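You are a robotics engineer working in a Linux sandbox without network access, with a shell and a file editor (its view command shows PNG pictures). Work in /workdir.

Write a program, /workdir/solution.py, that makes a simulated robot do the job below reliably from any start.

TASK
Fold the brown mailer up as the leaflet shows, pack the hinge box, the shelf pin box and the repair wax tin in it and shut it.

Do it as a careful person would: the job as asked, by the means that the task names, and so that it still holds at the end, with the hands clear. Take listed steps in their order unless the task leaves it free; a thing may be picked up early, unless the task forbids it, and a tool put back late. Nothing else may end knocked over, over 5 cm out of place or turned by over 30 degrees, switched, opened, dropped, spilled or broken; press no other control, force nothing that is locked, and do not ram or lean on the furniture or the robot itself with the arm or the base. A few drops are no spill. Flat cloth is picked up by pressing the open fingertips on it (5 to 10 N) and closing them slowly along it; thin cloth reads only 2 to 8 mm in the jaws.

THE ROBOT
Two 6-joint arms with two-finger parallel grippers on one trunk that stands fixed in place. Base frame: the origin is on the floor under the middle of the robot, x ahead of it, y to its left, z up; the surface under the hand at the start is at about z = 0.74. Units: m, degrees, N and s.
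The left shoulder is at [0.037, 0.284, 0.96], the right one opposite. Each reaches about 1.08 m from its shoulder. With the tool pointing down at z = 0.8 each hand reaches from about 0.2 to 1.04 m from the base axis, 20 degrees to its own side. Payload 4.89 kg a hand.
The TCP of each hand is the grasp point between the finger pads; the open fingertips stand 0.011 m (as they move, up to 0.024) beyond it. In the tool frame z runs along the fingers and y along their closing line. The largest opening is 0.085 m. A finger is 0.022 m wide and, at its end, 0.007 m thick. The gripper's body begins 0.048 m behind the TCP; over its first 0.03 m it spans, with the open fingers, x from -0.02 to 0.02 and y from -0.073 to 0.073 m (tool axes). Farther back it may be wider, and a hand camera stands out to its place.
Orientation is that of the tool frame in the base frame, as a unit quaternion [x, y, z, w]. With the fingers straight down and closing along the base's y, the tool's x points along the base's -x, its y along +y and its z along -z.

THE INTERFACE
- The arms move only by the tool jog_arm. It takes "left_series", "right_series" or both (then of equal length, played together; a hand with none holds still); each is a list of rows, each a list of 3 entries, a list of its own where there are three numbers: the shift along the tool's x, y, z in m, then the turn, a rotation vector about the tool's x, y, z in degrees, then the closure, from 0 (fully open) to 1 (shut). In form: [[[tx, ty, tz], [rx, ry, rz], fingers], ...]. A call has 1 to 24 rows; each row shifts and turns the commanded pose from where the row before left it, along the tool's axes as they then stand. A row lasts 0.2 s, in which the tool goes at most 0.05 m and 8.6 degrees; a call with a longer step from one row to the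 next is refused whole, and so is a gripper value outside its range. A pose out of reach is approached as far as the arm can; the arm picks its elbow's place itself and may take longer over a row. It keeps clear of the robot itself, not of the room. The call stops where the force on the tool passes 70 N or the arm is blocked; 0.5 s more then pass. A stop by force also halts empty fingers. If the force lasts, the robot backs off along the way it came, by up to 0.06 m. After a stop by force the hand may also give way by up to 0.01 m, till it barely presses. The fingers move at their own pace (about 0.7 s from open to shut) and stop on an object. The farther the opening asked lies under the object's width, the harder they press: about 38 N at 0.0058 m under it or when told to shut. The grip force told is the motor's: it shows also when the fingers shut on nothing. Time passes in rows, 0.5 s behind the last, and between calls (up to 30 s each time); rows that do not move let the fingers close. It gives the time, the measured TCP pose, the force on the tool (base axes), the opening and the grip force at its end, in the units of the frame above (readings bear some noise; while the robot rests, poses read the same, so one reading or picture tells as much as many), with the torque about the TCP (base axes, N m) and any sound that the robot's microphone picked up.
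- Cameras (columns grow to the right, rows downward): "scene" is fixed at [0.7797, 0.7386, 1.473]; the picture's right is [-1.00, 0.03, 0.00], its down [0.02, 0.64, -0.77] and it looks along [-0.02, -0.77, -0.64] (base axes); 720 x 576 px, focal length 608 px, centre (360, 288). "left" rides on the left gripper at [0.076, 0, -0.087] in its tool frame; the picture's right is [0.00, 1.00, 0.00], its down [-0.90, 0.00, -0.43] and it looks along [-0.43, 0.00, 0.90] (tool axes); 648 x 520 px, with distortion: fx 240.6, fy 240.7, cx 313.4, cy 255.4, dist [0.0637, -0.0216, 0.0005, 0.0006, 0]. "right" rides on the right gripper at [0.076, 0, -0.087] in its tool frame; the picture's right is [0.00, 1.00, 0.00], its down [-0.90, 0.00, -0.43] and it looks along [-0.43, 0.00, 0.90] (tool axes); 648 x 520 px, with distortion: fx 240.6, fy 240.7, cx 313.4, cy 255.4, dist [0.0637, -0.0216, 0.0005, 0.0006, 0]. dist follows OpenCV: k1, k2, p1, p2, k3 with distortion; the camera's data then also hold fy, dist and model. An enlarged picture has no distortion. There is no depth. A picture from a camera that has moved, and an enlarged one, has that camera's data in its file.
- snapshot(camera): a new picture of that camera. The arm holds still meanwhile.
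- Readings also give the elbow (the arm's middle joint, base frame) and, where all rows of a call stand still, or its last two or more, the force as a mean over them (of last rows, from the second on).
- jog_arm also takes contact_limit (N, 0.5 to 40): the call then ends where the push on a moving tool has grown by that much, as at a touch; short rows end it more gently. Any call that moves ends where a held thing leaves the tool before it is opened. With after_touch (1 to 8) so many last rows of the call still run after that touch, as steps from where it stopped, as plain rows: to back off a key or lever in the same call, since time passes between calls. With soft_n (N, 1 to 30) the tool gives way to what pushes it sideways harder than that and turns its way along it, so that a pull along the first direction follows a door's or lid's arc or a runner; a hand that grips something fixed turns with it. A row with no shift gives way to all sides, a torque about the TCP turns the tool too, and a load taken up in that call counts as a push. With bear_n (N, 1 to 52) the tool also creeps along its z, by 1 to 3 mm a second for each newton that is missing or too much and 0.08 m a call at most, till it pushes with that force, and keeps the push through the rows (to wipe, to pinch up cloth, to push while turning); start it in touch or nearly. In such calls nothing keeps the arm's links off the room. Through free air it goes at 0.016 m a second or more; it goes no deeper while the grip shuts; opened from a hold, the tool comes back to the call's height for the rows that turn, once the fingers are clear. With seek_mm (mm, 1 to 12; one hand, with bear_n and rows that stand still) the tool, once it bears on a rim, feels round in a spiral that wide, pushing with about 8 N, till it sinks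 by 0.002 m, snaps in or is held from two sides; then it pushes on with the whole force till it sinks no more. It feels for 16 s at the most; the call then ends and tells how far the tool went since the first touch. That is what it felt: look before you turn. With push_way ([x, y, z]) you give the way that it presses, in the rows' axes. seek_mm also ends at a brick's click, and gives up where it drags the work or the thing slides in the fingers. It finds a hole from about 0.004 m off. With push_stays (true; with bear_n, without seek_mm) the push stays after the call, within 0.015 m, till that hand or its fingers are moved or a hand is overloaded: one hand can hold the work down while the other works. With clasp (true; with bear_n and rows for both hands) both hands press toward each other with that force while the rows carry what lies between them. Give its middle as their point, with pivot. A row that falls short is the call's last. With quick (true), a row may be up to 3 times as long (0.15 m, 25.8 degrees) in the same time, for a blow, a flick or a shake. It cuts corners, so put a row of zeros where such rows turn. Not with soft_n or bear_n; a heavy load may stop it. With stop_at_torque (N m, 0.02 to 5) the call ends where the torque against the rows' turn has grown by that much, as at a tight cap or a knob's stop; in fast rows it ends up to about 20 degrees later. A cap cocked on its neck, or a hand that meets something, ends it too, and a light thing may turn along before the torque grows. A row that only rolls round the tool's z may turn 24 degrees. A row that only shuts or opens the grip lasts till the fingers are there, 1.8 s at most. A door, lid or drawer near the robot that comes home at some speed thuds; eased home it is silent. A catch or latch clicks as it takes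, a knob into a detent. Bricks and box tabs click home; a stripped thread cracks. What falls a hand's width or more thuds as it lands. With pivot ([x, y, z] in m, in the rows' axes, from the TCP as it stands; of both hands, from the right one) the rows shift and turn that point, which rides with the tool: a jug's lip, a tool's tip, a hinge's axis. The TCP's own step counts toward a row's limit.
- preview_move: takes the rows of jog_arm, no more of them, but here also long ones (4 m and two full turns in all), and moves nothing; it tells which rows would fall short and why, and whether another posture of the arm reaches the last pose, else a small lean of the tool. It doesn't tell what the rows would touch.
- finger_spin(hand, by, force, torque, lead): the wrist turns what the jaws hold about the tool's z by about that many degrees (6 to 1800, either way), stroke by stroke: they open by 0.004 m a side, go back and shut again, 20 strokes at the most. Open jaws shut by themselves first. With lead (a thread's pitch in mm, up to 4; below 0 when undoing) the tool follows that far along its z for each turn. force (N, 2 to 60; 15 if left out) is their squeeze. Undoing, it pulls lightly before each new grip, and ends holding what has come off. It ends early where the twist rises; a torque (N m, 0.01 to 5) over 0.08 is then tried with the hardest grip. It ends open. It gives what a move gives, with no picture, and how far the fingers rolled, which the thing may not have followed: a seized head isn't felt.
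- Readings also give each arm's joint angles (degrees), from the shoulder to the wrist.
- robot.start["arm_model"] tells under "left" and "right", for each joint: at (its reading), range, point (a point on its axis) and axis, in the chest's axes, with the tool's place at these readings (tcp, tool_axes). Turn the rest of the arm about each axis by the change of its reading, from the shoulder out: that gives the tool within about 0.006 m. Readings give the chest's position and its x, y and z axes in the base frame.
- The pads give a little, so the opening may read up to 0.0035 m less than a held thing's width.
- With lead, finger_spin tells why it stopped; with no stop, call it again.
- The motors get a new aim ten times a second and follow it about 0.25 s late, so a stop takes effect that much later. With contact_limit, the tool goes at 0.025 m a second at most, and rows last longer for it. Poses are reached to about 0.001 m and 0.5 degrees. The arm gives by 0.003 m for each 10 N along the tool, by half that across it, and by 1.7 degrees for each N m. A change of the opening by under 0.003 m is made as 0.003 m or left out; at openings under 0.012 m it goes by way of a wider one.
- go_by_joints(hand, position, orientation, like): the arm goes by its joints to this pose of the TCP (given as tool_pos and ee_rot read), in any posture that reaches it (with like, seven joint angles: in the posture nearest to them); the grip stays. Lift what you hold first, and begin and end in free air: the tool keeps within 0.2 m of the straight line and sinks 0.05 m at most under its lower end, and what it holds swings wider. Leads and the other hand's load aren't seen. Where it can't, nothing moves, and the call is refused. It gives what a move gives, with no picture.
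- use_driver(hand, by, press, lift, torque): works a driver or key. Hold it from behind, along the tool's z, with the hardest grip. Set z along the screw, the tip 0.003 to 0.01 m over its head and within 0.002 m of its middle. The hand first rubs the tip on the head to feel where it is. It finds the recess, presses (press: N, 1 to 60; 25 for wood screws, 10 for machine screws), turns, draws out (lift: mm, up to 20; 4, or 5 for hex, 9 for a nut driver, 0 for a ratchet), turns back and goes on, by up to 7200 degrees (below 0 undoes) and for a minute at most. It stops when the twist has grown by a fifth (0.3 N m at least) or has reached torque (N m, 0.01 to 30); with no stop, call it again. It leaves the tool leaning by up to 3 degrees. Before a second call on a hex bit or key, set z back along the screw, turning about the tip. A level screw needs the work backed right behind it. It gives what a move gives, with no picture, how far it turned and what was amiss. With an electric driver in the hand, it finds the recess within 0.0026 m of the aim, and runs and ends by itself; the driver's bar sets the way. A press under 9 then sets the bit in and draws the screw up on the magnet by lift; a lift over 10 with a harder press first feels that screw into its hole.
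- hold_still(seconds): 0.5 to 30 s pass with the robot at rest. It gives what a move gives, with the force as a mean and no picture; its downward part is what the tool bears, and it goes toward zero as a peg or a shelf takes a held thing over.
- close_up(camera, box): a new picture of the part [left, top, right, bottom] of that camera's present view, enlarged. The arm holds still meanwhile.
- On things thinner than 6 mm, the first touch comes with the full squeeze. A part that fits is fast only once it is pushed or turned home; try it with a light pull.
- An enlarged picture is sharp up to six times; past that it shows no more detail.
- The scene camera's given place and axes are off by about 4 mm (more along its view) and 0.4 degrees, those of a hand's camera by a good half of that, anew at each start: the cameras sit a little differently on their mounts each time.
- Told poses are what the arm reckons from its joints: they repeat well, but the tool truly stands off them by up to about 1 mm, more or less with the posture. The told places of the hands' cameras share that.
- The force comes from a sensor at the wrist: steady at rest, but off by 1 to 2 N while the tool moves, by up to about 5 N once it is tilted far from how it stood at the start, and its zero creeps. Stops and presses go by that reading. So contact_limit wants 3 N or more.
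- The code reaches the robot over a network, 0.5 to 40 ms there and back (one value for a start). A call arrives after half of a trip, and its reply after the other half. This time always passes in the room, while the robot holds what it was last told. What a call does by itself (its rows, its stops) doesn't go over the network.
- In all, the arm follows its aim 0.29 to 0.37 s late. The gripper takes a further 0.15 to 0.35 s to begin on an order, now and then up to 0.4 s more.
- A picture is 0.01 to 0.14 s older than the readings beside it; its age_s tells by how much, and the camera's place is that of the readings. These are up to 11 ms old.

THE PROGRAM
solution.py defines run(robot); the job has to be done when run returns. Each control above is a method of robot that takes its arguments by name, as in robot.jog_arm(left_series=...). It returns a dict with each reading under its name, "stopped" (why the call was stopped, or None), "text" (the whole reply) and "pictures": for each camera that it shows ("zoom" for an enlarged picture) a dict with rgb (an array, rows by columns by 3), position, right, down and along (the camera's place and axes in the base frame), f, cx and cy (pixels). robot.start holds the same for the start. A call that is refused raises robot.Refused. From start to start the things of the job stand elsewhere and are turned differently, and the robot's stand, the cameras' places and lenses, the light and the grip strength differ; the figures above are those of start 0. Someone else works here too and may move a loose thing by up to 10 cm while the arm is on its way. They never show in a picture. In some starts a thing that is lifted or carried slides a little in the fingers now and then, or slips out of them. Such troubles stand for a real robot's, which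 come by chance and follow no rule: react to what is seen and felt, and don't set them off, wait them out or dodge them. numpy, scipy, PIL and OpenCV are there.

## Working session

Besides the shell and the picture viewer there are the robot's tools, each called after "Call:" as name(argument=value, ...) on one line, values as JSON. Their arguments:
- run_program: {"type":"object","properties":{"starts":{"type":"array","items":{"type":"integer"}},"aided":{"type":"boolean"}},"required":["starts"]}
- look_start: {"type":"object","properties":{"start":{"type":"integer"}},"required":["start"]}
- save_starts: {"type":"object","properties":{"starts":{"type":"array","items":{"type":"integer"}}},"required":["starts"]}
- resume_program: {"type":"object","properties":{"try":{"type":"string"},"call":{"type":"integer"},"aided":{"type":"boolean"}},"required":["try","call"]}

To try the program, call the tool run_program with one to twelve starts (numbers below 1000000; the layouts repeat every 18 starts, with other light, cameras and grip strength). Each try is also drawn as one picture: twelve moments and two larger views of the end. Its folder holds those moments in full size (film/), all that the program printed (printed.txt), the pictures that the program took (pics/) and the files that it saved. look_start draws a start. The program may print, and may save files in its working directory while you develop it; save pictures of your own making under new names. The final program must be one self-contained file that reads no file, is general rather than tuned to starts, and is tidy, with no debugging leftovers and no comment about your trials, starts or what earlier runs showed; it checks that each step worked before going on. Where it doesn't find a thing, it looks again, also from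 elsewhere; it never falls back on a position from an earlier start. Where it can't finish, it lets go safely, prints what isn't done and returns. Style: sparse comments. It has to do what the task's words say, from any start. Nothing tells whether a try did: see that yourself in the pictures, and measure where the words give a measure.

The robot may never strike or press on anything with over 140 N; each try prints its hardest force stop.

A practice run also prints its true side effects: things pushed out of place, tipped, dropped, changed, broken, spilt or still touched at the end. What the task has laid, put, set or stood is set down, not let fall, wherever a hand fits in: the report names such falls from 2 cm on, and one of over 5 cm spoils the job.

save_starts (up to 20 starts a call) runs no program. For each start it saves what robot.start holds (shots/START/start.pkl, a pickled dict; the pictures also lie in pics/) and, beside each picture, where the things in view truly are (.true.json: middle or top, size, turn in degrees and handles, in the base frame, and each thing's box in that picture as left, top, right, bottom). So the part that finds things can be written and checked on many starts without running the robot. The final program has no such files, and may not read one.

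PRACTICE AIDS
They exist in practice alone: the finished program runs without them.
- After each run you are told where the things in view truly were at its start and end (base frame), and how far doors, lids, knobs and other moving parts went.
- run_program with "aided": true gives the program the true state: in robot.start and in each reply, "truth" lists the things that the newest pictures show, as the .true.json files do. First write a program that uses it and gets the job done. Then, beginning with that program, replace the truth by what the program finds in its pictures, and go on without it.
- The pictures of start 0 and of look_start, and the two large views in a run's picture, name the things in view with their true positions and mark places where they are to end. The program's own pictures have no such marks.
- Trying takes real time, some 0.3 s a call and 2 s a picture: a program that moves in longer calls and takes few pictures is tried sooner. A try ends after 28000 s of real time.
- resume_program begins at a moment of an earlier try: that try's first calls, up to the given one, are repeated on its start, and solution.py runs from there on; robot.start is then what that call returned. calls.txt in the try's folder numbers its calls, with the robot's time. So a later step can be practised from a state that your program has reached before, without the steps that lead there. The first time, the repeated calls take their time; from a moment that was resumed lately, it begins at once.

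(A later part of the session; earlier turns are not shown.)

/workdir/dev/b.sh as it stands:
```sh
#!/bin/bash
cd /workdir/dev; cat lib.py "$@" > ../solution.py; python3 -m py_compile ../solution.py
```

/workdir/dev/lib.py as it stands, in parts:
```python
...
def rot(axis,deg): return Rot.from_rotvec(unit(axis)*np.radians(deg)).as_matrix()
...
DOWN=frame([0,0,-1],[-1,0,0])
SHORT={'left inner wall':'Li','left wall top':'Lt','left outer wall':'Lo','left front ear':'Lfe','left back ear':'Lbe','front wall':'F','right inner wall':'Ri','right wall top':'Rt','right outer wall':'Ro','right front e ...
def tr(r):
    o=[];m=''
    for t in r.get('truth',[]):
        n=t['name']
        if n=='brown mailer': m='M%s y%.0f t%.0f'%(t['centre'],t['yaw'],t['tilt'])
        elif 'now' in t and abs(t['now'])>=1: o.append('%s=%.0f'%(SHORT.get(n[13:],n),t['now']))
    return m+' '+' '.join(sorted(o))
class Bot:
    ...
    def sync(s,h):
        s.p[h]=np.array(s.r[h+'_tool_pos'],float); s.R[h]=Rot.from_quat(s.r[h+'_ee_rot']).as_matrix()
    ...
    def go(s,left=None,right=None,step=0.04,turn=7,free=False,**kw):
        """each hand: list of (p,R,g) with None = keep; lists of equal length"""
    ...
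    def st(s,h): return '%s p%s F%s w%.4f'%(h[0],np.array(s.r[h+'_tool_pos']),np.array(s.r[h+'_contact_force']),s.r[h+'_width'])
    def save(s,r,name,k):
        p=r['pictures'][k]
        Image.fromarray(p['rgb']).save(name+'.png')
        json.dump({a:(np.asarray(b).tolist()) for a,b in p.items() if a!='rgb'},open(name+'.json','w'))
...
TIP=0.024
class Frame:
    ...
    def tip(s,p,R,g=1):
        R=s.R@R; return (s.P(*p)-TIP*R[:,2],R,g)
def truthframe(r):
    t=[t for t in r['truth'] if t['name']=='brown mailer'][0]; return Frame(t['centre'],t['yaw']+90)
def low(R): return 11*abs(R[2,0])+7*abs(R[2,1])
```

View /tmp/m.png

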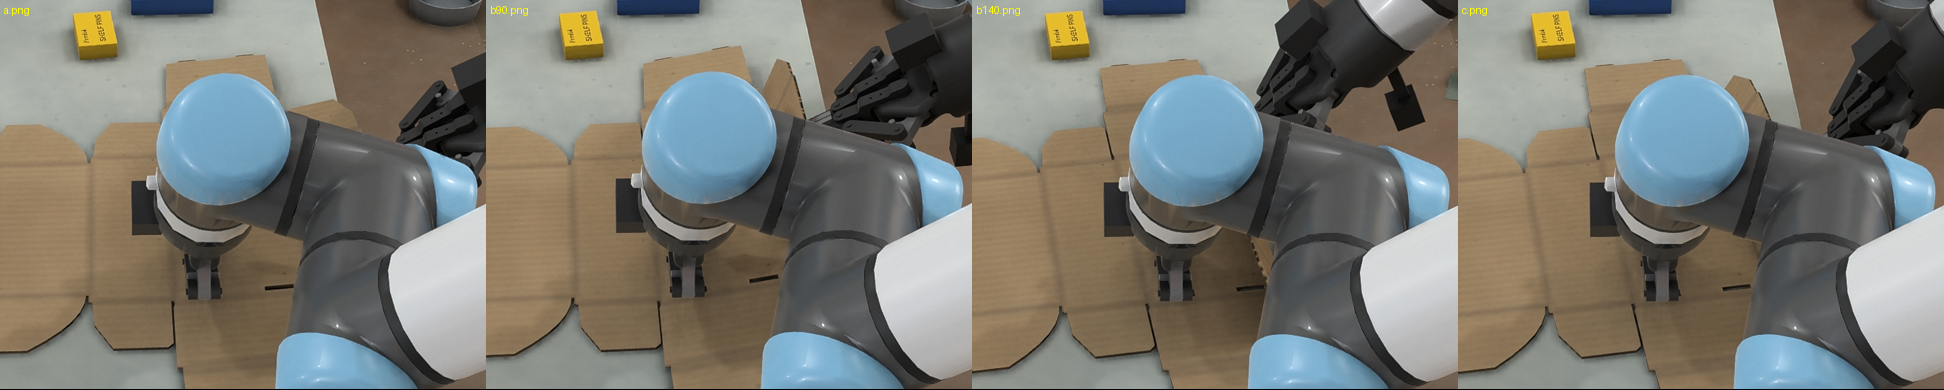

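```bash
cd /workdir/dev; cat >> lib.py <<'E'
def F(b,h): return np.array(b.r[h+'_contact_force'])
def ang(r,n):
    for t in r['truth']:
        if SHORT.get(t['name'][13:])==n: return t['now']
def press(b,h,M,u,v,R,f=18):
    z=3+low(R)
    b.go(**{h:M.tip((u,v,z+5),R)},free=True); f0=F(b,h)
    b.go(**{h:M.tip((u,v,z-8),R)},step=0.003,contact_limit=4)
    for i in range(3):
        e=f-(F(b,h)-f0)[2]
        if abs(e)<2: break
        b.go(**{h:(b.p[h]-[0,0,np.clip(e/2500,-.005,.006)],)})
    print('press',b.st(h))
E
cat > e3.py <<'E'
def run(robot):
    b=Bot(robot); M=Frame([0.6945,-0.069],0)
    RL=rot([1,0,0],-25)@DOWN
    b.go(left=M.tip((0,-40,60),RL),right=M.tip((0,-260,100),DOWN),free=True)
    press(b,'left',M,0,-40,RL)
    for name,RR,g,dv in [('outer',rot([1,0,0],0)@DOWN,1,-7),('outer8',rot([1,0,0],6)@DOWN,1,-7),('narrow',rot([0,0,1],90)@DOWN,1,-11)]:
        b.go(right=M.tip((0,-240+dv,40),RR),free=True)
        b.go(right=M.tip((0,-240+dv,6),RR),free=True)
        b.go(right=M.tip((0,-240+dv,-4),RR),step=0.002,contact_limit=3); z=(b.p['right'][2]-0.74-TIP*-RR[2,2])*1000; print(name,'table',z,b.st('right'))
        b.go(right=(b.p['right']+[0,0,0.0012],)); print(b.st('right'))
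        b.go(right=(b.p['right']+[0,0.02,0],),step=0.002,contact_limit=3); print('edge',(b.p['right']-M.c)*1000,b.st('right'))
        b.go(right=(b.p['right']+[0,0.001,0],)); print(b.st('right'),tr(b.r))
        for k in range(4):
            b.go(right=(b.p['right']+[0,0.0002*k,0.004],),step=0.002); print(b.st('right'),tr(b.r))
        b.go(right=(b.p['right']+[0,-0.02,0.0],)); print('rel',tr(b.r))
E
./b.sh e3.py
```

```text
(no output)
```

Call:
run_program(starts=[0], aided=true)

```text
start 0: the program ran to its end; ended at 47 s after 39 calls; force stops 0; side effects: none; picture: runs/006_start0/film.png
truly, at the start (base frame, m): brown mailer middle [0.694, -0.069, 0.741], turned -90.0 degrees; hinge box middle [0.736, -0.416, 0.749], turned -179.0 degrees; brown mailer inside top [0.698, -0.069, 0.743], turned -90.0 degrees; shelf pin box middle [0.815, -0.347, 0.748], turned -83.0 degrees; repair wax tin middle [0.722, 0.277, 0.748], turned -57.0 degrees; brown mailer left inner wall middle [0.695, 0.131, 0.741], turned to 0.0 degrees (shut 90.0, open 0.0); brown mailer left wall top middle [0.695, 0.095, 0.741], turned to 0.0 degrees (shut 90.0, open 0.0); brown mailer left outer wall middle [0.695, 0.058, 0.741], turned to -0.0 degrees (shut 90.0, open 0.0); brown mailer left front ear middle [0.608, 0.045, 0.741], turned to -0.0 degrees (shut 90.0, open 0.0); brown mailer left back ear middle [0.781, 0.045, 0.741], turned to 0.0 degrees (shut 90.0, open 0.0); brown mailer front wall middle [0.607, -0.069, 0.741], turned to -0.0 degrees (shut 90.0, open 0.0); brown mailer right inner wall middle [0.694, -0.269, 0.741], turned to 0.0 degrees (shut 90.0, open 0.0); brown mailer left lid wing middle [0.868, 0.038, 0.741], turned to 0.0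 degrees (shut 90.0, open 0.0); brown mailer right wall top middle [0.694, -0.233, 0.741], turned to 0.0 degrees (shut 90.0, open 0.0); brown mailer back wall middle [0.782, -0.069, 0.741], turned to -0.0 degrees (shut 90.0, open 0.0); brown mailer right outer wall middle [0.694, -0.196, 0.741], turned to -0.0 degrees (shut 90.0, open 0.0)
truly, at the end (base frame, m): brown mailer middle [0.697, -0.056, 0.742], turned -91.0 degrees; hinge box middle [0.736, -0.416, 0.749], turned -179.0 degrees; brown mailer inside top [0.701, -0.056, 0.743], turned -91.0 degrees; shelf pin box middle [0.815, -0.347, 0.748], turned -83.0 degrees; repair wax tin middle [0.722, 0.277, 0.748], turned -57.0 degrees; brown mailer right inner wall middle [0.694, -0.256, 0.742], turned to -0.0 degrees (shut 90.0, open 0.0); brown mailer right outer wall middle [0.695, -0.183, 0.742], turned to 0.0 degrees (shut 90.0, open 0.0); brown mailer front wall middle [0.61, -0.055, 0.742], turned to 0.0 degrees (shut 90.0, open 0.0); brown mailer back wall middle [0.785, -0.057, 0.741], turned to -0.0 degrees (shut 90.0, open 0.0); brown mailer right wall top middle [0.695, -0.22, 0.742], turned to 0.0 degrees (shut 90.0, open 0.0); brown mailer right front ear middle [0.609, -0.169, 0.742], turned to 0.0 degrees (shut 90.0, open 0.0); brown mailer right back ear middle [0.782, -0.171, 0.742], turned to 0.0 degrees (shut 90.0, open 0.0); brown mailer left outer wall middle [0.699, 0.071, 0.742], turned to 0.0 degrees (shut 90.0, open 0.0); brown mailer left front ear middle [0.613, 0.059, 0.742], turned to 0.0 degrees (shut 90.0, open 0.0); brown mailer left back ear middle [0.785, 0.057, 0.742], turned to 0.0 degrees (shut 90.0, open 0.0); brown mailer lid middle [0.871, -0.058, 0.742], turned to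 0.0 degrees (shut 90.0, open 0.0)
truly, parts that move: brown mailer left inner wall turns from 90 (shut) to 0 (open) degrees: 0 at the start, 0 to 0 on the way, 0 at the end; brown mailer left wall top turns from 90 (shut) to 0 (open) degrees: 0 at the start, 0 to 0 on the way, 0 at the end; brown mailer left outer wall turns from 90 (shut) to 0 (open) degrees: -0 at the start, -0 to -0 on the way, 0 at the end; brown mailer left front ear turns from 90 (shut) to 0 (open) degrees: -0 at the start, -0 to -0 on the way, 0 at the end; brown mailer left back ear turns from 90 (shut) to 0 (open) degrees: 0 at the start, 0 to 0 on the way, 0 at the end; brown mailer front wall turns from 90 (shut) to 0 (open) degrees: -0 at the start, -0 to -0 on the way, 0 at the end; brown mailer right inner wall turns from 90 (shut) to 0 (open) degrees: 0 at the start, 0 to 0 on the way, -0 at the end; brown mailer left lid wing turns from 90 (shut) to 0 (open) degrees: 0 at the start, 0 to 0 on the way, 0 at the end
  ! 5 left None [-0.0001  0.      0.0081] chest axes: [[1.0, 0.0, 0.0004], [0.0, 1.0, -0.0001], [-0.0004, 0.0001, 1.0]]
  ! 6 left None [-0.0001  0.0001  0.0092] chest axes: [[1.0, 0.0, 0.0005], [0.0, 1.0, -0.0001], [-0.0005, 0.0001, 1.0]]
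press l p[ 0.6947 -0.099   0.7651] F[-4.2  1.5 17.6] w0.0000
outer table 0.1000000000000098 r p[ 0.6953 -0.3157  0.7641] F[0.7 0.4 0.5] w0.0000
r p[ 0.6953 -0.3156  0.7647] F[0.2 0.5 0.8] w0.0000
edge [   0.7 -237.3   26.4] r p[ 0.6952 -0.3063  0.7664] F[-0.5  2.   3.3] w0.0000
r p[ 0.6953 -0.3065  0.766 ] F[-0.4 -1.6  4.1] w0.0000 M[0.695, -0.069, 0.741] y-90 t0 
r p[ 0.6951 -0.306   0.7685] F[0.1 0.2 0.6] w0.0000 M[0.695, -0.069, 0.741] y-90 t0 
r p[ 0.6952 -0.306   0.7729] F[0.  0.2 0.4] w0.0000 M[0.695, -0.069, 0.741] y-90 t0 
r p[ 0.6954 -0.3051  0.776 ] F[0.5 0.2 0.5] w0.0000 M[0.695, -0.069, 0.741] y-90 t0 
r p[ 0.6949 -0.3048  0.7805] F[0.5 0.4 0.4] w0.0000 M[0.695, -0.069, 0.741] y-90 t0 
rel M[0.695, -0.069, 0.741] y-90 t0 
outer8 table 0.33147451116144133 r p[ 0.6944 -0.3182  0.7642] F[ 0.6 -0.2  1.4] w0.0000
r p[ 0.6943 -0.3183  0.7652] F[0.5 0.2 0.4] w0.0000
edge [   0.3 -239.7   25.7] r p[ 0.6948 -0.3087  0.7657] F[0.3 0.4 0.3] w0.0000
r p[ 0.6951 -0.3077  0.7659] F[0.4 0.4 0.3] w0.0000 M[0.695, -0.068, 0.742] y-90 t0 
r p[ 0.6949 -0.3078  0.7692] F[0.3 0.4 0.3] w0.0000 M[0.695, -0.068, 0.742] y-90 t0 
r p[ 0.6948 -0.3078  0.7739] F[0.3 0.5 0.6] w0.0000 M[0.695, -0.068, 0.742] y-90 t0 
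r p[ 0.695  -0.3068  0.7772] F[0.8 0.3 0.4] w0.0000 M[0.695, -0.068, 0.742] y-90 t0 
r p[ 0.6949 -0.3067  0.7813] F[0.2 0.1 0.5] w0.0000 M[0.695, -0.068, 0.742] y-90 t0 
rel M[0.695, -0.068, 0.742] y-90 t0 
narrow table 2.0816681711721685e-14 r p[ 0.6949 -0.3204  0.764 ] F[0.9 0.4 1.1] w0.0000
r p[ 0.6948 -0.3203  0.7649] F[0.6 0.6 1. ] w0.0000
edge [   0.4 -231.4   25.2] r p[ 0.695  -0.3003  0.7653] F[0.7 0.2 0.6] w0.0000
r p[ 0.6948 -0.2993  0.765 ] F[0.4 0.7 0.5] w0.0000 M[0.697, -0.056, 0.742] y-91 t0 
r p[ 0.6948 -0.2991  0.7693] F[0.1 0.2 0.8] w0.0000 M[0.697, -0.056, 0.742] y-91 t0 
r p[ 0.6948 -0.2992  0.7736] F[0.6 0.3 0.5] w0.0000 M[0.697, -0.056, 0.742] y-91 t0 
r p[ 0.6951 -0.2981  0.7764] F[0.3 0.3 0.3] w0.0000 M[0.697, -0.056, 0.742] y-91 t0 
r p[ 0.695  -0.2982  0.7809] F[0.7 0.7 0.9] w0.0000 M[0.697, -0.056, 0.742] y-91 t0 
rel M[0.697, -0.056, 0.742] y-91 t0
```

```bash
cd /workdir/dev; cat >> lib.py <<'E'
def press(b,h,M,u,v,R,f=18,g=1):
    z=3+low(R)
    b.go(**{h:M.tip((u,v,z+3),R,g)},free=True)
    b.r=b.robot.jog_arm(**{h+'_series':[[[0,0,0],[0,0,0],g]]*6},bear_n=f,push_stays=True,push_way=(b.R[h].T@[0,0,-1]).tolist()); b.n+=1; b.sync(h)
    print('press',b.st(h),b.r['stopped'],b.r['text'].split('\n')[-1][:150])
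def tipcam(b,h,name,w=110):
    r=b.robot.close_up(camera=h,box=[313-w,int(290-w*.8),313+w,int(290+w*.8)]); b.save(r,name,'zoom'); b.n+=1
E
cat > e3.py <<'E'
def run(robot):
    b=Bot(robot); M=Frame([0.6945,-0.069],0)
    RL=rot([1,0,0],-25)@DOWN
    b.go(left=M.tip((0,-40,60),RL),right=M.tip((0,-260,100),DOWN),free=True)
    press(b,'left',M,0,-40,RL)
    def s(): return '%s F%s LF%.0f %s'%((np.array(b.r['right_tool_pos'])+TIP*b.R['right'][:,2]-M.c)*1000,F(b,'right'),F(b,'left')[2],tr(b.r))
    for name,RR,g,dv in [('outer',rot([1,0,0],0)@DOWN,1,-7),('outer8',rot([1,0,0],20)@DOWN,1,-7),('narrow',rot([0,0,1],90)@DOWN,1,-11)]:
        print(name)
        b.go(right=M.tip((0,-238+dv,40),RR),free=True)
        b.go(right=M.tip((0,-238+dv,6),RR),free=True)
        b.go(right=M.tip((0,-238+dv,low(RR)-2),RR),step=0.002); print(s())
        for k in range(5):
            b.go(right=(b.p['right']+[0,0.003,0],),step=0.002); print(s())
        tipcam(b,'right',name)
        for k in range(4):
            b.go(right=(b.p['right']+[0,0.0002*k,0.004],),step=0.002); print(s())
        b.go(right=(b.p['right']+[0,-0.02,0.0],)); print('rel',tr(b.r))
E
./b.sh e3.py
```

```text
(no output)
```

Call:
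run_program(starts=[0], aided=true)

```text
start 0: the program ran to its end; ended at 50 s after 45 calls; force stops 0; side effects: spares is still touched; picture: runs/007_start0/film.png
truly, at the start (base frame, m): brown mailer middle [0.694, -0.069, 0.741], turned -90.0 degrees; hinge box middle [0.736, -0.416, 0.749], turned -179.0 degrees; brown mailer inside top [0.698, -0.069, 0.743], turned -90.0 degrees; shelf pin box middle [0.815, -0.347, 0.748], turned -83.0 degrees; repair wax tin middle [0.722, 0.277, 0.748], turned -57.0 degrees; brown mailer left inner wall middle [0.695, 0.131, 0.741], turned to 0.0 degrees (shut 90.0, open 0.0); brown mailer left wall top middle [0.695, 0.095, 0.741], turned to 0.0 degrees (shut 90.0, open 0.0); brown mailer left outer wall middle [0.695, 0.058, 0.741], turned to -0.0 degrees (shut 90.0, open 0.0); brown mailer left front ear middle [0.608, 0.045, 0.741], turned to -0.0 degrees (shut 90.0, open 0.0); brown mailer left back ear middle [0.781, 0.045, 0.741], turned to 0.0 degrees (shut 90.0, open 0.0); brown mailer front wall middle [0.607, -0.069, 0.741], turned to -0.0 degrees (shut 90.0, open 0.0); brown mailer right inner wall middle [0.694, -0.269, 0.741], turned to 0.0 degrees (shut 90.0, open 0.0); brown mailer left lid wing middle [0.868, 0.038, 0.741], turned to 0.0 degrees (shut 90.0, open 0.0); brown mailer right wall top middle [0.694, -0.233, 0.741], turned to 0.0 degrees (shut 90.0, open 0.0); brown mailer back wall middle [0.782, -0.069, 0.741], turned to -0.0 degrees (shut 90.0, open 0.0); brown mailer right outer wall middle [0.694, -0.196, 0.741], turned to -0.0 degrees (shut 90.0, open 0.0)
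truly, at the end (base frame, m): brown mailer middle [0.696, -0.064, 0.741], turned -90.0 degrees; hinge box middle [0.736, -0.416, 0.749], turned -179.0 degrees; brown mailer inside top [0.7, -0.064, 0.743], turned -90.0 degrees; shelf pin box middle [0.815, -0.347, 0.748], turned -83.0 degrees; repair wax tin middle [0.722, 0.277, 0.748], turned -57.0 degrees; brown mailer right inner wall middle [0.695, -0.264, 0.743], turned to 0.8 degrees (shut 90.0, open 0.0); brown mailer front wall middle [0.609, -0.064, 0.742], turned to 0.0 degrees (shut 90.0, open 0.0); brown mailer back wall middle [0.784, -0.064, 0.742], turned to 0.0 degrees (shut 90.0, open 0.0); brown mailer right outer wall middle [0.696, -0.191, 0.742], turned to 0.2 degrees (shut 90.0, open 0.0); brown mailer right wall top middle [0.696, -0.228, 0.742], turned to 0.6 degrees (shut 90.0, open 0.0); brown mailer right back ear middle [0.782, -0.178, 0.742], turned to 0.0 degrees (shut 90.0, open 0.0); brown mailer right front ear middle [0.61, -0.177, 0.742], turned to 0.0 degrees (shut 90.0, open 0.0); brown mailer left outer wall middle [0.697, 0.063, 0.741], turned to 0.0 degrees (shut 90.0, open 0.0); brown mailer left back ear middle [0.783, 0.049, 0.742], turned to 0.0 degrees (shut 90.0, open 0.0); brown mailer left front ear middle [0.611, 0.05, 0.742], turned to 0.0 degrees (shut 90.0, open 0.0); brown mailer lid middle [0.87, -0.065, 0.742], turned to -0.0 degrees (shut 90.0, open 0.0)
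truly, parts that move: brown mailer left inner wall turns from 90 (shut) to 0 (open) degrees: 0 at the start, 0 to 0 on the way, 0 at the end; brown mailer left wall top turns from 90 (shut) to 0 (open) degrees: 0 at the start, 0 to 0 on the way, 0 at the end; brown mailer left outer wall turns from 90 (shut) to 0 (open) degrees: -0 at the start, -0 to -0 on the way, 0 at the end; brown mailer left front ear turns from 90 (shut) to 0 (open) degrees: -0 at the start, -0 to -0 on the way, 0 at the end; brown mailer left back ear turns from 90 (shut) to 0 (open) degrees: 0 at the start, 0 to 0 on the way, 0 at the end; brown mailer front wall turns from 90 (shut) to 0 (open) degrees: -0 at the start, -0 to -0 on the way, 0 at the end; brown mailer right inner wall turns from 90 (shut) to 0 (open) degrees: 0 at the start, 0 to 7.7 on the way, 0.8 at the end; brown mailer left lid wing turns from 90 (shut) to 0 (open) degrees: 0 at the start, 0 to 0 on the way, 0 at the end
5, -0.069, 0.741] y-90 t0 
[   0.1 -238.2    0. ] F[-1.6 -4.6  4.7] LF18 M[0.695, -0.069, 0.741] y-90 t0 
[   0.1 -237.4   -0.1] F[  0.7 -10.1   4.4] LF18 M[0.695, -0.069, 0.741] y-90 t0 
[   0.4 -234.8   -0.1] F[  0.7 -12.2   4.8] LF18 M[0.695, -0.067, 0.741] y-90 t0 
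[   0.4 -234.9    1.5] F[  1.5 -11.2   0.5] LF18 M[0.695, -0.067, 0.741] y-90 t0 
[   0.2 -234.6    5.4] F[  2.  -11.2   1.5] LF18 M[0.695, -0.067, 0.741] y-90 t0 Ri=2 Rt=2
[   0.1 -234.     9.7] F[  1.2 -11.    1.3] LF18 M[0.695, -0.067, 0.741] y-90 t0 Ri=4 Rt=4
[   0.4 -233.4   13.6] F[  0.4 -10.    2.1] LF18 M[0.695, -0.067, 0.741] y-90 t0 Ri=6 Rt=6
rel M[0.695, -0.067, 0.741] y-90 t0 
outer8
[  -0.2    -245.5915    1.4474] F[ 0.6 -0.3  2.1] LF17 M[0.696, -0.067, 0.741] y-90 t0 
[  -0.5    -242.9915    1.2474] F[ 0.9 -0.3  1.4] LF17 M[0.696, -0.067, 0.741] y-90 t0 
[  -0.2    -239.9915    1.2474] F[ 0.8 -1.   1.6] LF17 M[0.696, -0.067, 0.741] y-90 t0 
[  -0.5    -236.9915    1.2474] F[ 0.  -0.8  1.4] LF17 M[0.696, -0.067, 0.741] y-90 t0 
[  -0.1    -235.0915    1.2474] F[ 0.9 -4.9  1.9] LF18 M[0.696, -0.067, 0.741] y-90 t0 
[   0.1    -234.2915    1.3474] F[ 0.1 -9.6  1.5] LF17 M[0.696, -0.067, 0.741] y-90 t0 
[   0.2    -233.8915    4.8474] F[  0.7 -10.    0.9] LF17 M[0.696, -0.067, 0.741] y-90 t0 Ri=2 Rt=2
[   0.     -233.3915    9.0474] F[ 1.1 -9.8  0.8] LF17 M[0.696, -0.067, 0.741] y-90 t0 Ri=4 Rt=4
[  -0.2    -232.9915   13.4474] F[ 1.2 -7.6  0.8] LF17 M[0.696, -0.067, 0.741] y-90 t0 Ri=6 Rt=6
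[   0.     -231.9915   17.1474] F[ 1.  -7.   0.6] LF18 M[0.696, -0.067, 0.741] y-90 t0 Ri=8 Rt=8
rel M[0.696, -0.067, 0.741] y-90 t0 
narrow
[  -0.3 -248.9    0. ] F[-1.2 -0.2  4.3] LF17 M[0.696, -0.067, 0.741] y-90 t0 
[  -0.2 -246.7   -0.1] F[-0.1 -1.5  3.9] LF17 M[0.696, -0.067, 0.741] y-90 t0 
[   0.1 -244.1    0. ] F[ 0.3 -1.8  4.4] LF17 M[0.696, -0.067, 0.741] y-90 t0 
[   0.3 -241.9    0. ] F[ 0.1 -4.9  4. ] LF17 M[0.696, -0.067, 0.741] y-90 t0 
[   0.3 -241.7    0.1] F[ -0.6 -13.5   4.6] LF17 M[0.696, -0.067, 0.741] y-90 t0 
[   0.3 -239.3   -0.1] F[  0.1 -13.7   5. ] LF17 M[0.696, -0.065, 0.741] y-90 t0 
[   0.3 -237.3    1.6] F[ 1.7 -9.1  0.3] LF18 M[0.696, -0.063, 0.741] y-90 t0 
[   0.2 -237.     5.3] F[  1.5 -10.5   1.4] LF17 M[0.696, -0.063, 0.741] y-90 t0 Ri=2 Ro=1 Rt=2
[   0.2 -236.6   10.3] F[ 0.6 -8.   1.7] LF17 M[0.696, -0.063, 0.741] y-90 t0 Ri=5 Rt=5
[   0.3 -235.7   14. ] F[ 1.6 -8.1  1.4] LF17 M[0.696, -0.063, 0.741] y-90 t0 Ri=6 Rt=6
rel M[0.696, -0.064, 0.741] y-90 t0
```

```bash
cd /workdir/dev; cat >> lib.py <<'E'
def against(M,pt,n,R,g=1):
    """tip pose so that the nearest tip corner touches the plane (pt,n) near pt"""
    off=11*abs(n@R[:,0])+7*abs(n@R[:,1]); return M.tip(np.asarray(pt)+n*off,R,g)
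def panel(M,h,axis,d0,a,r,R,clear=0):
    d=rot(axis,a)@np.asarray(d0,float); n=-np.cross(axis,d)
    return against(M,np.asarray(h)+d*r+n*(1.5+clear),n,R)
E
cat > e4.py <<'E'
def run(robot):
    b=Bot(robot); M=Frame([0.6945,-0.069],0)
    RL=rot([1,0,0],-25)@DOWN
    b.go(left=M.tip((33,10,60),RL),right=M.tip((-150,-50,100),DOWN),free=True)
    press(b,'left',M,33,10,RL,32)
    def s(): return '%s LF%.0f %s'%(F(b,'right')-f0,F(b,'left')[2],tr(b.r))
    def RR(a): return rot([0,1,0],np.interp(a,[0,60,130,180],[-70,-70,-35,-20]))@rot([1,0,0],20)@DOWN
    def P(a,r=55,c=0): return panel(M,(-54,-45,1.5),(0,1,0),(-1,0,0),a,r,RR(a),c)
    b.go(right=[M.tip((-160,-45,40),RR(0)),M.tip((-150,-45,-16),RR(0)),M.tip((-124,-45,-16),RR(0))],free=True); f0=F(b,'right')
    b.go(right=[M.tip((-124,-45,0),RR(0)),P(20,62)],step=0.004); print(s())
    cur=20
    def to(a):
        nonlocal cur
        b.go(right=[P(x) for x in np.linspace(cur,a,int(abs(a-cur)/5)+2)[1:]],step=0.01); cur=a; print(a,s())
    for a in (30,45,60,25,45,60,90,75,60,35,60,90,120,90,45,120,150,55,150,165,65,172,178,182,150,120,100,70): to(a)
    b.r=robot.hold_still(seconds=30); print(s())
    b.r=robot.hold_still(seconds=30); print(s())
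    for a in (182,70,182,70): to(a)
    to(182); b.r=robot.hold_still(seconds=20); print(s()); to(70)
E
./b.sh e4.py
```

```text
(no output)
```

Call:
run_program(starts=[0], aided=true)

```text
start 0: the program ran to its end; ended at 187 s after 42 calls; force stops 0; side effects: spares is still touched; picture: runs/008_start0/film.png
truly, at the start (base frame, m): brown mailer middle [0.694, -0.069, 0.741], turned -90.0 degrees; hinge box middle [0.736, -0.416, 0.749], turned -179.0 degrees; brown mailer inside top [0.698, -0.069, 0.743], turned -90.0 degrees; shelf pin box middle [0.815, -0.347, 0.748], turned -83.0 degrees; repair wax tin middle [0.722, 0.277, 0.748], turned -57.0 degrees; brown mailer left inner wall middle [0.695, 0.131, 0.741], turned to 0.0 degrees (shut 90.0, open 0.0); brown mailer left wall top middle [0.695, 0.095, 0.741], turned to 0.0 degrees (shut 90.0, open 0.0); brown mailer left outer wall middle [0.695, 0.058, 0.741], turned to -0.0 degrees (shut 90.0, open 0.0); brown mailer left front ear middle [0.608, 0.045, 0.741], turned to -0.0 degrees (shut 90.0, open 0.0); brown mailer left back ear middle [0.781, 0.045, 0.741], turned to 0.0 degrees (shut 90.0, open 0.0); brown mailer front wall middle [0.607, -0.069, 0.741], turned to -0.0 degrees (shut 90.0, open 0.0); brown mailer right inner wall middle [0.694, -0.269, 0.741], turned to 0.0 degrees (shut 90.0, open 0.0); brown mailer left lid wing middle [0.868, 0.038, 0.741], turned to 0.0 degrees (shut 90.0, open 0.0); brown mailer right wall top middle [0.694, -0.233, 0.741], turned to 0.0 degrees (shut 90.0, open 0.0); brown mailer back wall middle [0.782, -0.069, 0.741], turned to -0.0 degrees (shut 90.0, open 0.0); brown mailer right outer wall middle [0.694, -0.196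, 0.741], turned to -0.0 degrees (shut 90.0, open 0.0)
truly, at the end (base frame, m): brown mailer middle [0.698, -0.07, 0.741], turned -89.0 degrees; hinge box middle [0.736, -0.416, 0.749], turned -179.0 degrees; brown mailer inside top [0.702, -0.07, 0.743], turned -89.0 degrees; shelf pin box middle [0.815, -0.347, 0.748], turned -83.0 degrees; repair wax tin middle [0.722, 0.277, 0.748], turned -57.0 degrees; brown mailer back wall middle [0.786, -0.069, 0.742], turned to 0.0 degrees (shut 90.0, open 0.0); brown mailer right front ear middle [0.635, -0.18, 0.775], turned to -39.7 degrees (shut 90.0, open 0.0); brown mailer front wall middle [0.648, -0.071, 0.774], turned to 96.6 degrees (shut 90.0, open 0.0); brown mailer left back ear middle [0.782, 0.045, 0.742], turned to 0.0 degrees (shut 90.0, open 0.0); brown mailer left outer wall middle [0.696, 0.057, 0.742], turned to 0.0 degrees (shut 90.0, open 0.0); brown mailer left front ear middle [0.629, 0.035, 0.775], turned to -45.1 degrees (shut 90.0, open 0.0); brown mailer lid middle [0.872, -0.067, 0.742], turned to -0.0 degrees (shut 90.0, open 0.0); brown mailer right outer wall middle [0.7, -0.197, 0.742], turned to 0.1 degrees (shut 90.0, open 0.0); brown mailer right back ear middle [0.786, -0.182, 0.742], turned to 0.0 degrees (shut 90.0, open 0.0); brown mailer left wall top middle [0.695, 0.094, 0.742], turned to -0.0 degrees (shut 90.0, open 0.0); brown mailer left lid wing middle [0.87, 0.04, 0.742], turned to -0.0 degrees (shut 90.0, open 0.0)
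truly, parts that move: brown mailer left inner wall turns from 90 (shut) to 0 (open) degrees: 0 at the start, 0 to 0 on the way, 0 at the end; brown mailer left wall top turns from 90 (shut) to 0 (open) degrees: 0 at the start, 0 to 0 on the way, -0 at the end; brown mailer left outer wall turns from 90 (shut) to 0 (open) degrees: -0 at the start, -0 to -0 on the way, 0 at the end; brown mailer left front ear turns from 90 (shut) to 0 (open) degrees: -0 at the start, -78.5 to -0 on the way, -45.1 at the end; brown mailer left back ear turns from 90 (shut) to 0 (open) degrees: 0 at the start, 0 to 0 on the way, 0 at the end; brown mailer front wall turns from 90 (shut) to 0 (open) degrees: -0 at the start, -0 to 161.4 on the way, 96.6 at the end; brown mailer right inner wall turns from 90 (shut) to 0 (open) degrees: 0 at the start, 0 to 0 on the way, 0 at the end; brown mailer left lid wing turns from 90 (shut) to 0 (open) degrees: 0 at the start, 0 to 0 on the way, -0 at the end
 [-3.1  2.1  0.8] LF32 M[0.696, -0.07, 0.741] y-90 t0 F=118
90 [-1.6  0.9  1.6] LF32 M[0.696, -0.07, 0.741] y-90 t0 F=87
45 [-0.6  0.4  0.7] LF32 M[0.696, -0.07, 0.741] y-90 t0 F=58
120 [-2.3  2.5  1.7] LF32 M[0.696, -0.07, 0.741] y-90 t0 F=117
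150 [-8.7  2.3  9.5] LF32 M[0.697, -0.07, 0.741] y-89 t0 F=144 Lfe=-19 Rfe=-19
55 [0.1 0.4 0.3] LF32 M[0.697, -0.07, 0.741] y-89 t0 F=74 Lfe=-7 Rfe=-7
150 [-7.4  2.1  8. ] LF31 M[0.697, -0.07, 0.741] y-89 t0 F=145 Lfe=-21 Rfe=-21
165 [-7.1  2.  10.7] LF32 M[0.697, -0.07, 0.741] y-89 t0 F=156 Lfe=-60 Rfe=-60
65 [0.  0.4 0.4] LF32 M[0.697, -0.07, 0.741] y-89 t0 F=84 Lfe=-30 Rfe=-30
172 [-11.3   2.4  18.6] LF31 M[0.697, -0.07, 0.741] y-89 t0 F=160 Lfe=-74 Rfe=-69
  ! 28 right None [-0.0025  0.0007  0.01  ] chest axes: [[1.0, 0.0, 0.0017], [0.0, 1.0, -0.0002], [-0.0017, 0.0002, 1.0]]
178 [-15.4   2.6  25.9] LF30 M[0.697, -0.07, 0.741] y-89 t0 F=161 Lfe=-76 Rfe=-69
  ! 29 right None [-0.0028  0.0008  0.0129] chest axes: [[1.0, 0.0, 0.0019], [0.0, 1.0, -0.0002], [-0.0019, 0.0002, 1.0]]
182 [-17.6   1.9  32.3] LF30 M[0.697, -0.07, 0.741] y-89 t0 F=161 Lfe=-78 Rfe=-70
150 [-1.1  1.6  2.4] LF32 M[0.697, -0.07, 0.741] y-89 t0 F=148 Lfe=-44 Rfe=-44
120 [-1.2  1.7  0.6] LF32 M[0.697, -0.07, 0.741] y-89 t0 F=117 Lfe=-40 Rfe=-36
100 [-0.5  0.8  1.4] LF32 M[0.697, -0.07, 0.741] y-89 t0 F=97 Lfe=-40 Rfe=-36
70 [-0.2  0.5  0.3] LF32 M[0.697, -0.07, 0.741] y-89 t0 F=92 Lfe=-40 Rfe=-36
[-0.2  0.2  0.3] LF32 M[0.697, -0.07, 0.741] y-89 t0 F=92 Lfe=-40 Rfe=-36
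[-0.2  0.4  0.4] LF32 M[0.697, -0.07, 0.741] y-89 t0 F=92 Lfe=-40 Rfe=-36
  ! 34 right None [-0.0029  0.0008  0.0128] chest axes: [[1.0, 0.0, 0.0018], [0.0, 1.0, -0.0002], [-0.0018, 0.0002, 1.0]]
182 [-16.6   4.6  31.4] LF30 M[0.698, -0.07, 0.741] y-89 t0 F=161 Lfe=-78 Rfe=-70
70 [-0.2  0.6  0.6] LF34 M[0.698, -0.07, 0.741] y-89 t0 F=94 Lfe=-41 Rfe=-38
  ! 36 right None [-0.0031  0.0008  0.0123] chest axes: [[1.0, 0.0, 0.0019], [0.0, 1.0, -0.0002], [-0.0019, 0.0002, 1.0]]
182 [-20.8   1.9  33.5] LF31 M[0.698, -0.07, 0.741] y-89 t0 F=161 Lfe=-78 Rfe=-70
70 [-0.6  0.7  1. ] LF32 M[0.698, -0.07, 0.741] y-89 t0 F=95 Lfe=-43 Rfe=-39
  ! 38 right None [-0.0033  0.0008  0.0123] chest axes: [[1.0, 0.0, 0.0019], [0.0, 1.0, -0.0003], [-0.0019, 0.0003, 1.0]]
182 [-19.3   5.1  33.9] LF32 M[0.698, -0.07, 0.741] y-89 t0 F=161 Lfe=-78 Rfe=-70
[-16.7   4.9  33.5] LF31 M[0.698, -0.07, 0.741] y-89 t0 F=161 Lfe=-78 Rfe=-70
70 [-0.2  1.1  0.5] LF33 M[0.698, -0.07, 0.741] y-89 t0 F=97 Lfe=-45 Rfe=-40
```

```bash
cd /workdir; head -22 runs/008_start0/printed.txt | cut -c1-150
```

```text
press l p[ 0.728  -0.0487  0.7647] F[-9.6  2.5 31.4] w0.0000 None chest axes: [[1.0, 0.0, 0.001], [0.0, 1.0, -0.0001], [-0.001, 0.0001, 1.0]]
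[-2.9 -0.4  0.1] LF31 M[0.695, -0.069, 0.742] y-90 t0 F=18
30 [-2.5  0.   0.6] LF33 M[0.696, -0.069, 0.742] y-90 t0 F=28
45 [-1.8  0.1 -4.1] LF32 M[0.696, -0.069, 0.742] y-90 t0 F=42
60 [-2.1  0.5 -3.4] LF32 M[0.696, -0.069, 0.742] y-90 t0 F=57
25 [ 0.2 -0.1  0.8] LF32 M[0.696, -0.069, 0.741] y-90 t0 F=26
45 [-1.3  0.1 -2.2] LF32 M[0.696, -0.069, 0.741] y-90 t0 F=42
60 [-2.1  0.5 -2.7] LF32 M[0.696, -0.069, 0.742] y-90 t0 F=57
90 [-3.1  1.1 -1. ] LF32 M[0.696, -0.069, 0.741] y-90 t0 F=87
75 [-1.8  0.3  0.6] LF32 M[0.696, -0.069, 0.741] y-90 t0 F=72
60 [-0.8 -0.2  0.2] LF32 M[0.696, -0.069, 0.741] y-90 t0 F=57
35 [0.  0.3 0.5] LF32 M[0.696, -0.069, 0.741] y-90 t0 F=42
60 [-1.   0.1 -1. ] LF32 M[0.696, -0.069, 0.741] y-90 t0 F=58
90 [-2.6  0.7 -0.7] LF32 M[0.696, -0.07, 0.741] y-90 t0 F=87
120 [-3.1  2.1  0.8] LF32 M[0.696, -0.07, 0.741] y-90 t0 F=118
90 [-1.6  0.9  1.6] LF32 M[0.696, -0.07, 0.741] y-90 t0 F=87
45 [-0.6  0.4  0.7] LF32 M[0.696, -0.07, 0.741] y-90 t0 F=58
120 [-2.3  2.5  1.7] LF32 M[0.696, -0.07, 0.741] y-90 t0 F=117
150 [-8.7  2.3  9.5] LF32 M[0.697, -0.07, 0.741] y-89 t0 F=144 Lfe=-19 Rfe=-19
55 [0.1 0.4 0.3] LF32 M[0.697, -0.07, 0.741] y-89 t0 F=74 Lfe=-7 Rfe=-7
150 [-7.4  2.1  8. ] LF31 M[0.697, -0.07, 0.741] y-89 t0 F=145 Lfe=-21 Rfe=-21
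165 [-7.1  2.  10.7] LF32 M[0.697, -0.07, 0.741] y-89 t0 F=156 Lfe=-60 Rfe=-60
```

```bash
cd /workdir/dev; python3 - <<'E'
s=open('e4.py').read()
i=s.index('    for a in (30,45')
s=s[:i]+'''    for a in (138,55): to(a)
    to(138); b.r=robot.hold_still(seconds=30); print(s()); to(55)
    to(138); b.r=robot.hold_still(seconds=30); b.r=robot.hold_still(seconds=30); print(s()); to(55)
    for a in (138,55)*4: to(a)
    for a in (146,60,146,60): to(a)
    to(146); b.r=robot.hold_still(seconds=30); print(s()); to(60)
    for a in (154,65,154,65,160,70): to(a)
'''
s=s.replace("tr(b.r))\n    def RR","' '.join('%s %.1f'%(n,ang(b.r,n) or 0) for n in ('F','Lfe','Rfe')))\n    def RR")
open('e4.py','w').write(s)
E
sed -i "s/,b.r\['stopped'\],b.r\['text'\].split('\\\\n')\[-1\]\[:150\])/)/; s/,s.r\['text'\].split('\\\\n')\[-1\]\[:200\])/)/" lib.py; grep -n "split" lib.py; ./b.sh e4.py
```

```text
(no output)
```

Call:
run_program(starts=[0], aided=true)

```text
start 0: the program ran to its end; ended at 243 s after 35 calls; force stops 0; side effects: spares is still touched; picture: runs/009_start0/film.png
truly, at the start (base frame, m): brown mailer middle [0.694, -0.069, 0.741], turned -90.0 degrees; hinge box middle [0.736, -0.416, 0.749], turned -179.0 degrees; brown mailer inside top [0.698, -0.069, 0.743], turned -90.0 degrees; shelf pin box middle [0.815, -0.347, 0.748], turned -83.0 degrees; repair wax tin middle [0.722, 0.277, 0.748], turned -57.0 degrees; brown mailer left inner wall middle [0.695, 0.131, 0.741], turned to 0.0 degrees (shut 90.0, open 0.0); brown mailer left wall top middle [0.695, 0.095, 0.741], turned to 0.0 degrees (shut 90.0, open 0.0); brown mailer left outer wall middle [0.695, 0.058, 0.741], turned to -0.0 degrees (shut 90.0, open 0.0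); brown mailer left front ear middle [0.608, 0.045, 0.741], turned to -0.0 degrees (shut 90.0, open 0.0); brown mailer left back ear middle [0.781, 0.045, 0.741], turned to 0.0 degrees (shut 90.0, open 0.0); brown mailer front wall middle [0.607, -0.069, 0.741], turned to -0.0 degrees (shut 90.0, open 0.0); brown mailer right inner wall middle [0.694, -0.269, 0.741], turned to 0.0 degrees (shut 90.0, open 0.0); brown mailer left lid wing middle [0.868, 0.038, 0.741], turned to 0.0 degrees (shut 90.0, open 0.0); brown mailer right wall top middle [0.694, -0.233, 0.741], turned to 0.0 degrees (shut 90.0, open 0.0); brown mailer back wall middle [0.782, -0.069, 0.741], turned to -0.0 degrees (shut 90.0, open 0.0); brown mailer right outer wall middle [0.694, -0.196, 0.741], turned to -0.0 degrees (shut 90.0, open 0.0)
truly, at the end (base frame, m): brown mailer middle [0.698, -0.07, 0.741], turned -89.0 degrees; hinge box middle [0.736, -0.416, 0.749], turned -179.0 degrees; brown mailer inside top [0.702, -0.07, 0.743], turned -89.0 degrees; shelf pin box middle [0.815, -0.347, 0.748], turned -83.0 degrees; repair wax tin middle [0.722, 0.277, 0.748], turned -57.0 degrees; brown mailer back wall middle [0.786, -0.069, 0.741], turned to 0.0 degrees (shut 90.0, open 0.0); brown mailer front wall middle [0.643, -0.071, 0.775], turned to 88.7 degrees (shut 90.0, open 0.0); brown mailer right front ear middle [0.635, -0.182, 0.773], turned to -25.2 degrees (shut 90.0, open 0.0); brown mailer left back ear middle [0.783, 0.045, 0.742], turned to 0.0 degrees (shut 90.0, open 0.0); brown mailer left outer wall middle [0.697, 0.057, 0.741], turned to 0.0 degrees (shut 90.0, open 0.0); brown mailer left front ear middle [0.632, 0.041, 0.773], turned to -25.2 degrees (shut 90.0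, open 0.0); brown mailer right outer wall middle [0.7, -0.197, 0.741], turned to 0.0 degrees (shut 90.0, open 0.0); brown mailer lid middle [0.872, -0.068, 0.741], turned to -0.0 degrees (shut 90.0, open 0.0); brown mailer right back ear middle [0.786, -0.183, 0.742], turned to 0.0 degrees (shut 90.0, open 0.0); brown mailer left wall top middle [0.696, 0.094, 0.742], turned to -0.0 degrees (shut 90.0, open 0.0); brown mailer right wall top middle [0.7, -0.234, 0.742], turned to -0.0 degrees (shut 90.0, open 0.0)
truly, parts that move: brown mailer left inner wall turns from 90 (shut) to 0 (open) degrees: 0 at the start, 0 to 0 on the way, 0 at the end; brown mailer left wall top turns from 90 (shut) to 0 (open) degrees: 0 at the start, 0 to 0 on the way, -0 at the end; brown mailer left outer wall turns from 90 (shut) to 0 (open) degrees: -0 at the start, -0 to -0 on the way, 0 at the end; brown mailer left front ear turns from 90 (shut) to 0 (open) degrees: -0 at the start, -48.5 to -0 on the way, -25.2 at the end; brown mailer left back ear turns from 90 (shut) to 0 (open) degrees: 0 at the start, 0 to 0 on the way, 0 at the end; brown mailer front wall turns from 90 (shut) to 0 (open) degrees: -0 at the start, -0 to 153.2 on the way, 88.7 at the end; brown mailer right inner wall turns from 90 (shut) to 0 (open) degrees: 0 at the start, 0 to 0 on the way, 0 at the end; brown mailer left lid wing turns from 90 (shut) to 0 (open) degrees: 0 at the start, 0 to 0 on the way, 0 at the end
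press l p[ 0.7277 -0.0484  0.7646] F[-9.3  2.4 31.4] w0.0000
[-2.6 -0.5 -3.5] LF30 F 19.5 Lfe 0.0 Rfe 0.0
138 [-2.   2.   1.4] LF33 F 134.1 Lfe 0.0 Rfe 0.0
55 [0.  0.4 0.3] LF33 F 67.7 Lfe 0.0 Rfe 0.0
138 [-2.9  3.1  2.7] LF32 F 135.0 Lfe -1.0 Rfe -1.0
[-1.8  1.4  2.8] LF32 F 135.1 Lfe -1.8 Rfe -1.8
55 [ 0.4 -0.1  0.1] LF32 F 80.2 Lfe -1.4 Rfe -1.4
138 [-1.6  3.1  2.5] LF32 F 135.2 Lfe -1.5 Rfe -1.5
[-1.2  1.3  2.7] LF32 F 135.2 Lfe -1.9 Rfe -1.9
55 [-0.1 -0.2 -0.3] LF32 F 80.3 Lfe -1.4 Rfe -1.4
138 [-2.7  1.6  2.5] LF32 F 135.3 Lfe -1.6 Rfe -1.6
55 [ 0.   0.  -0.3] LF32 F 80.3 Lfe -1.4 Rfe -1.4
138 [-1.7  2.2  2.8] LF32 F 135.4 Lfe -1.8 Rfe -1.8
55 [ 0.1  0.6 -0.1] LF33 F 80.4 Lfe -1.4 Rfe -1.4
138 [-2.4  1.7  2.5] LF32 F 135.5 Lfe -1.8 Rfe -1.8
55 [-0.1  0.1  0.2] LF32 F 80.4 Lfe -1.3 Rfe -1.3
138 [-3.4  2.5  2.5] LF32 F 136.0 Lfe -2.6 Rfe -2.6
55 [-0.4 -0.2 -0.1] LF33 F 80.5 Lfe -1.2 Rfe -1.2
146 [-6.5  2.7  5.9] LF32 F 141.9 Lfe -13.4 Rfe -13.4
60 [-0.4  0.3  0.2] LF32 F 81.8 Lfe -1.8 Rfe -1.8
146 [-7.4  1.9  5.5] LF32 F 142.6 Lfe -14.8 Rfe -14.8
60 [-0.3  0.4 -0.1] LF32 F 82.5 Lfe -2.8 Rfe -2.8
146 [-9.4  2.4  5.6] LF32 F 143.1 Lfe -16.4 Rfe -16.4
[-5.9  2.   4.4] LF31 F 144.1 Lfe -21.1 Rfe -21.1
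60 [ 0.1 -0.1  0.1] LF32 F 85.9 Lfe -9.3 Rfe -9.3
154 [-11.9   1.7  10.7] LF31 F 148.4 Lfe -30.3 Rfe -30.3
65 [-0.1 -0.2  0.4] LF31 F 86.8 Lfe -13.4 Rfe -13.4
154 [-10.7   1.7  10.1] LF31 F 148.8 Lfe -32.8 Rfe -32.8
65 [0.  0.2 0.7] LF31 F 87.3 Lfe -14.2 Rfe -14.2
160 [-10.2   2.2  12.3] LF31 F 153.2 Lfe -48.5 Rfe -48.5
70 [0.  0.3 0. ] LF32 F 88.7 Lfe -25.2 Rfe -25.2
```

```bash
cd /workdir/dev; cat > e5.py <<'E'
def run(robot):
    b=Bot(robot); M=Frame([0.6945,-0.069],0)
    def s(h='left'): return '%s F%s %s'%((np.array(b.r[h+'_tool_pos'])-M.c)*1000,F(b,h)-f0,tr(b.r))
    for name,R,g,dz in [('closed',DOWN,1,0),('open',DOWN,0,-13),('tilt',rot([1,0,0],-25)@DOWN,1,0),('tiltx',rot([0,1,0],-20)@DOWN,1,0)]:
        M=truthframe(b.r); print(name)
        b.go(left=M.tip((0,0,40),R,g),free=True)
        b.go(left=M.tip((0,0,3+low(R)+dz+3),R,g),free=True); f0=F(b,'left')
        b.go(left=(b.p['left']-[0,0,0.008],)); print(s())
        b.go(left=(b.p['left']+[0,0.015,0],),step=0.005); print(s())
        b.go(left=(b.p['left']+[0.015,0,0],),step=0.005); print(s())
        if g==0:
            b.go(left=(None,rot([0,0,1],10)@b.R['left']),turn=3); print(s())
            b.go(left=(None,rot([0,0,1],-10)@b.R['left']),turn=3); print(s())
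        b.go(left=(b.p['left']+[0,0,0.03],),step=0.01); print(s())
    # fingertips on the bare table
    for name,R,g,dz in [('closed',DOWN,1,0),('open',DOWN,0,-13),('tilt',rot([1,0,0],-25)@DOWN,1,0)]:
        print(name)
        b.go(left=M.tip((110,220,60),R,g),free=True)
        b.go(left=M.tip((110,220,low(R)+dz+3),R,g),free=True); f0=F(b,'left')
        b.go(left=(b.p['left']-[0,0,0.008],)); print(s())
        b.go(left=(b.p['left']+[0,0.015,0],),step=0.005); print(s())
        b.go(left=(b.p['left']-[0,0.03,0],),step=0.005); print(s())
        b.go(left=(b.p['left']+[0,0,0.03],),step=0.01)
E
./b.sh e5.py
```

```text
(no output)
```

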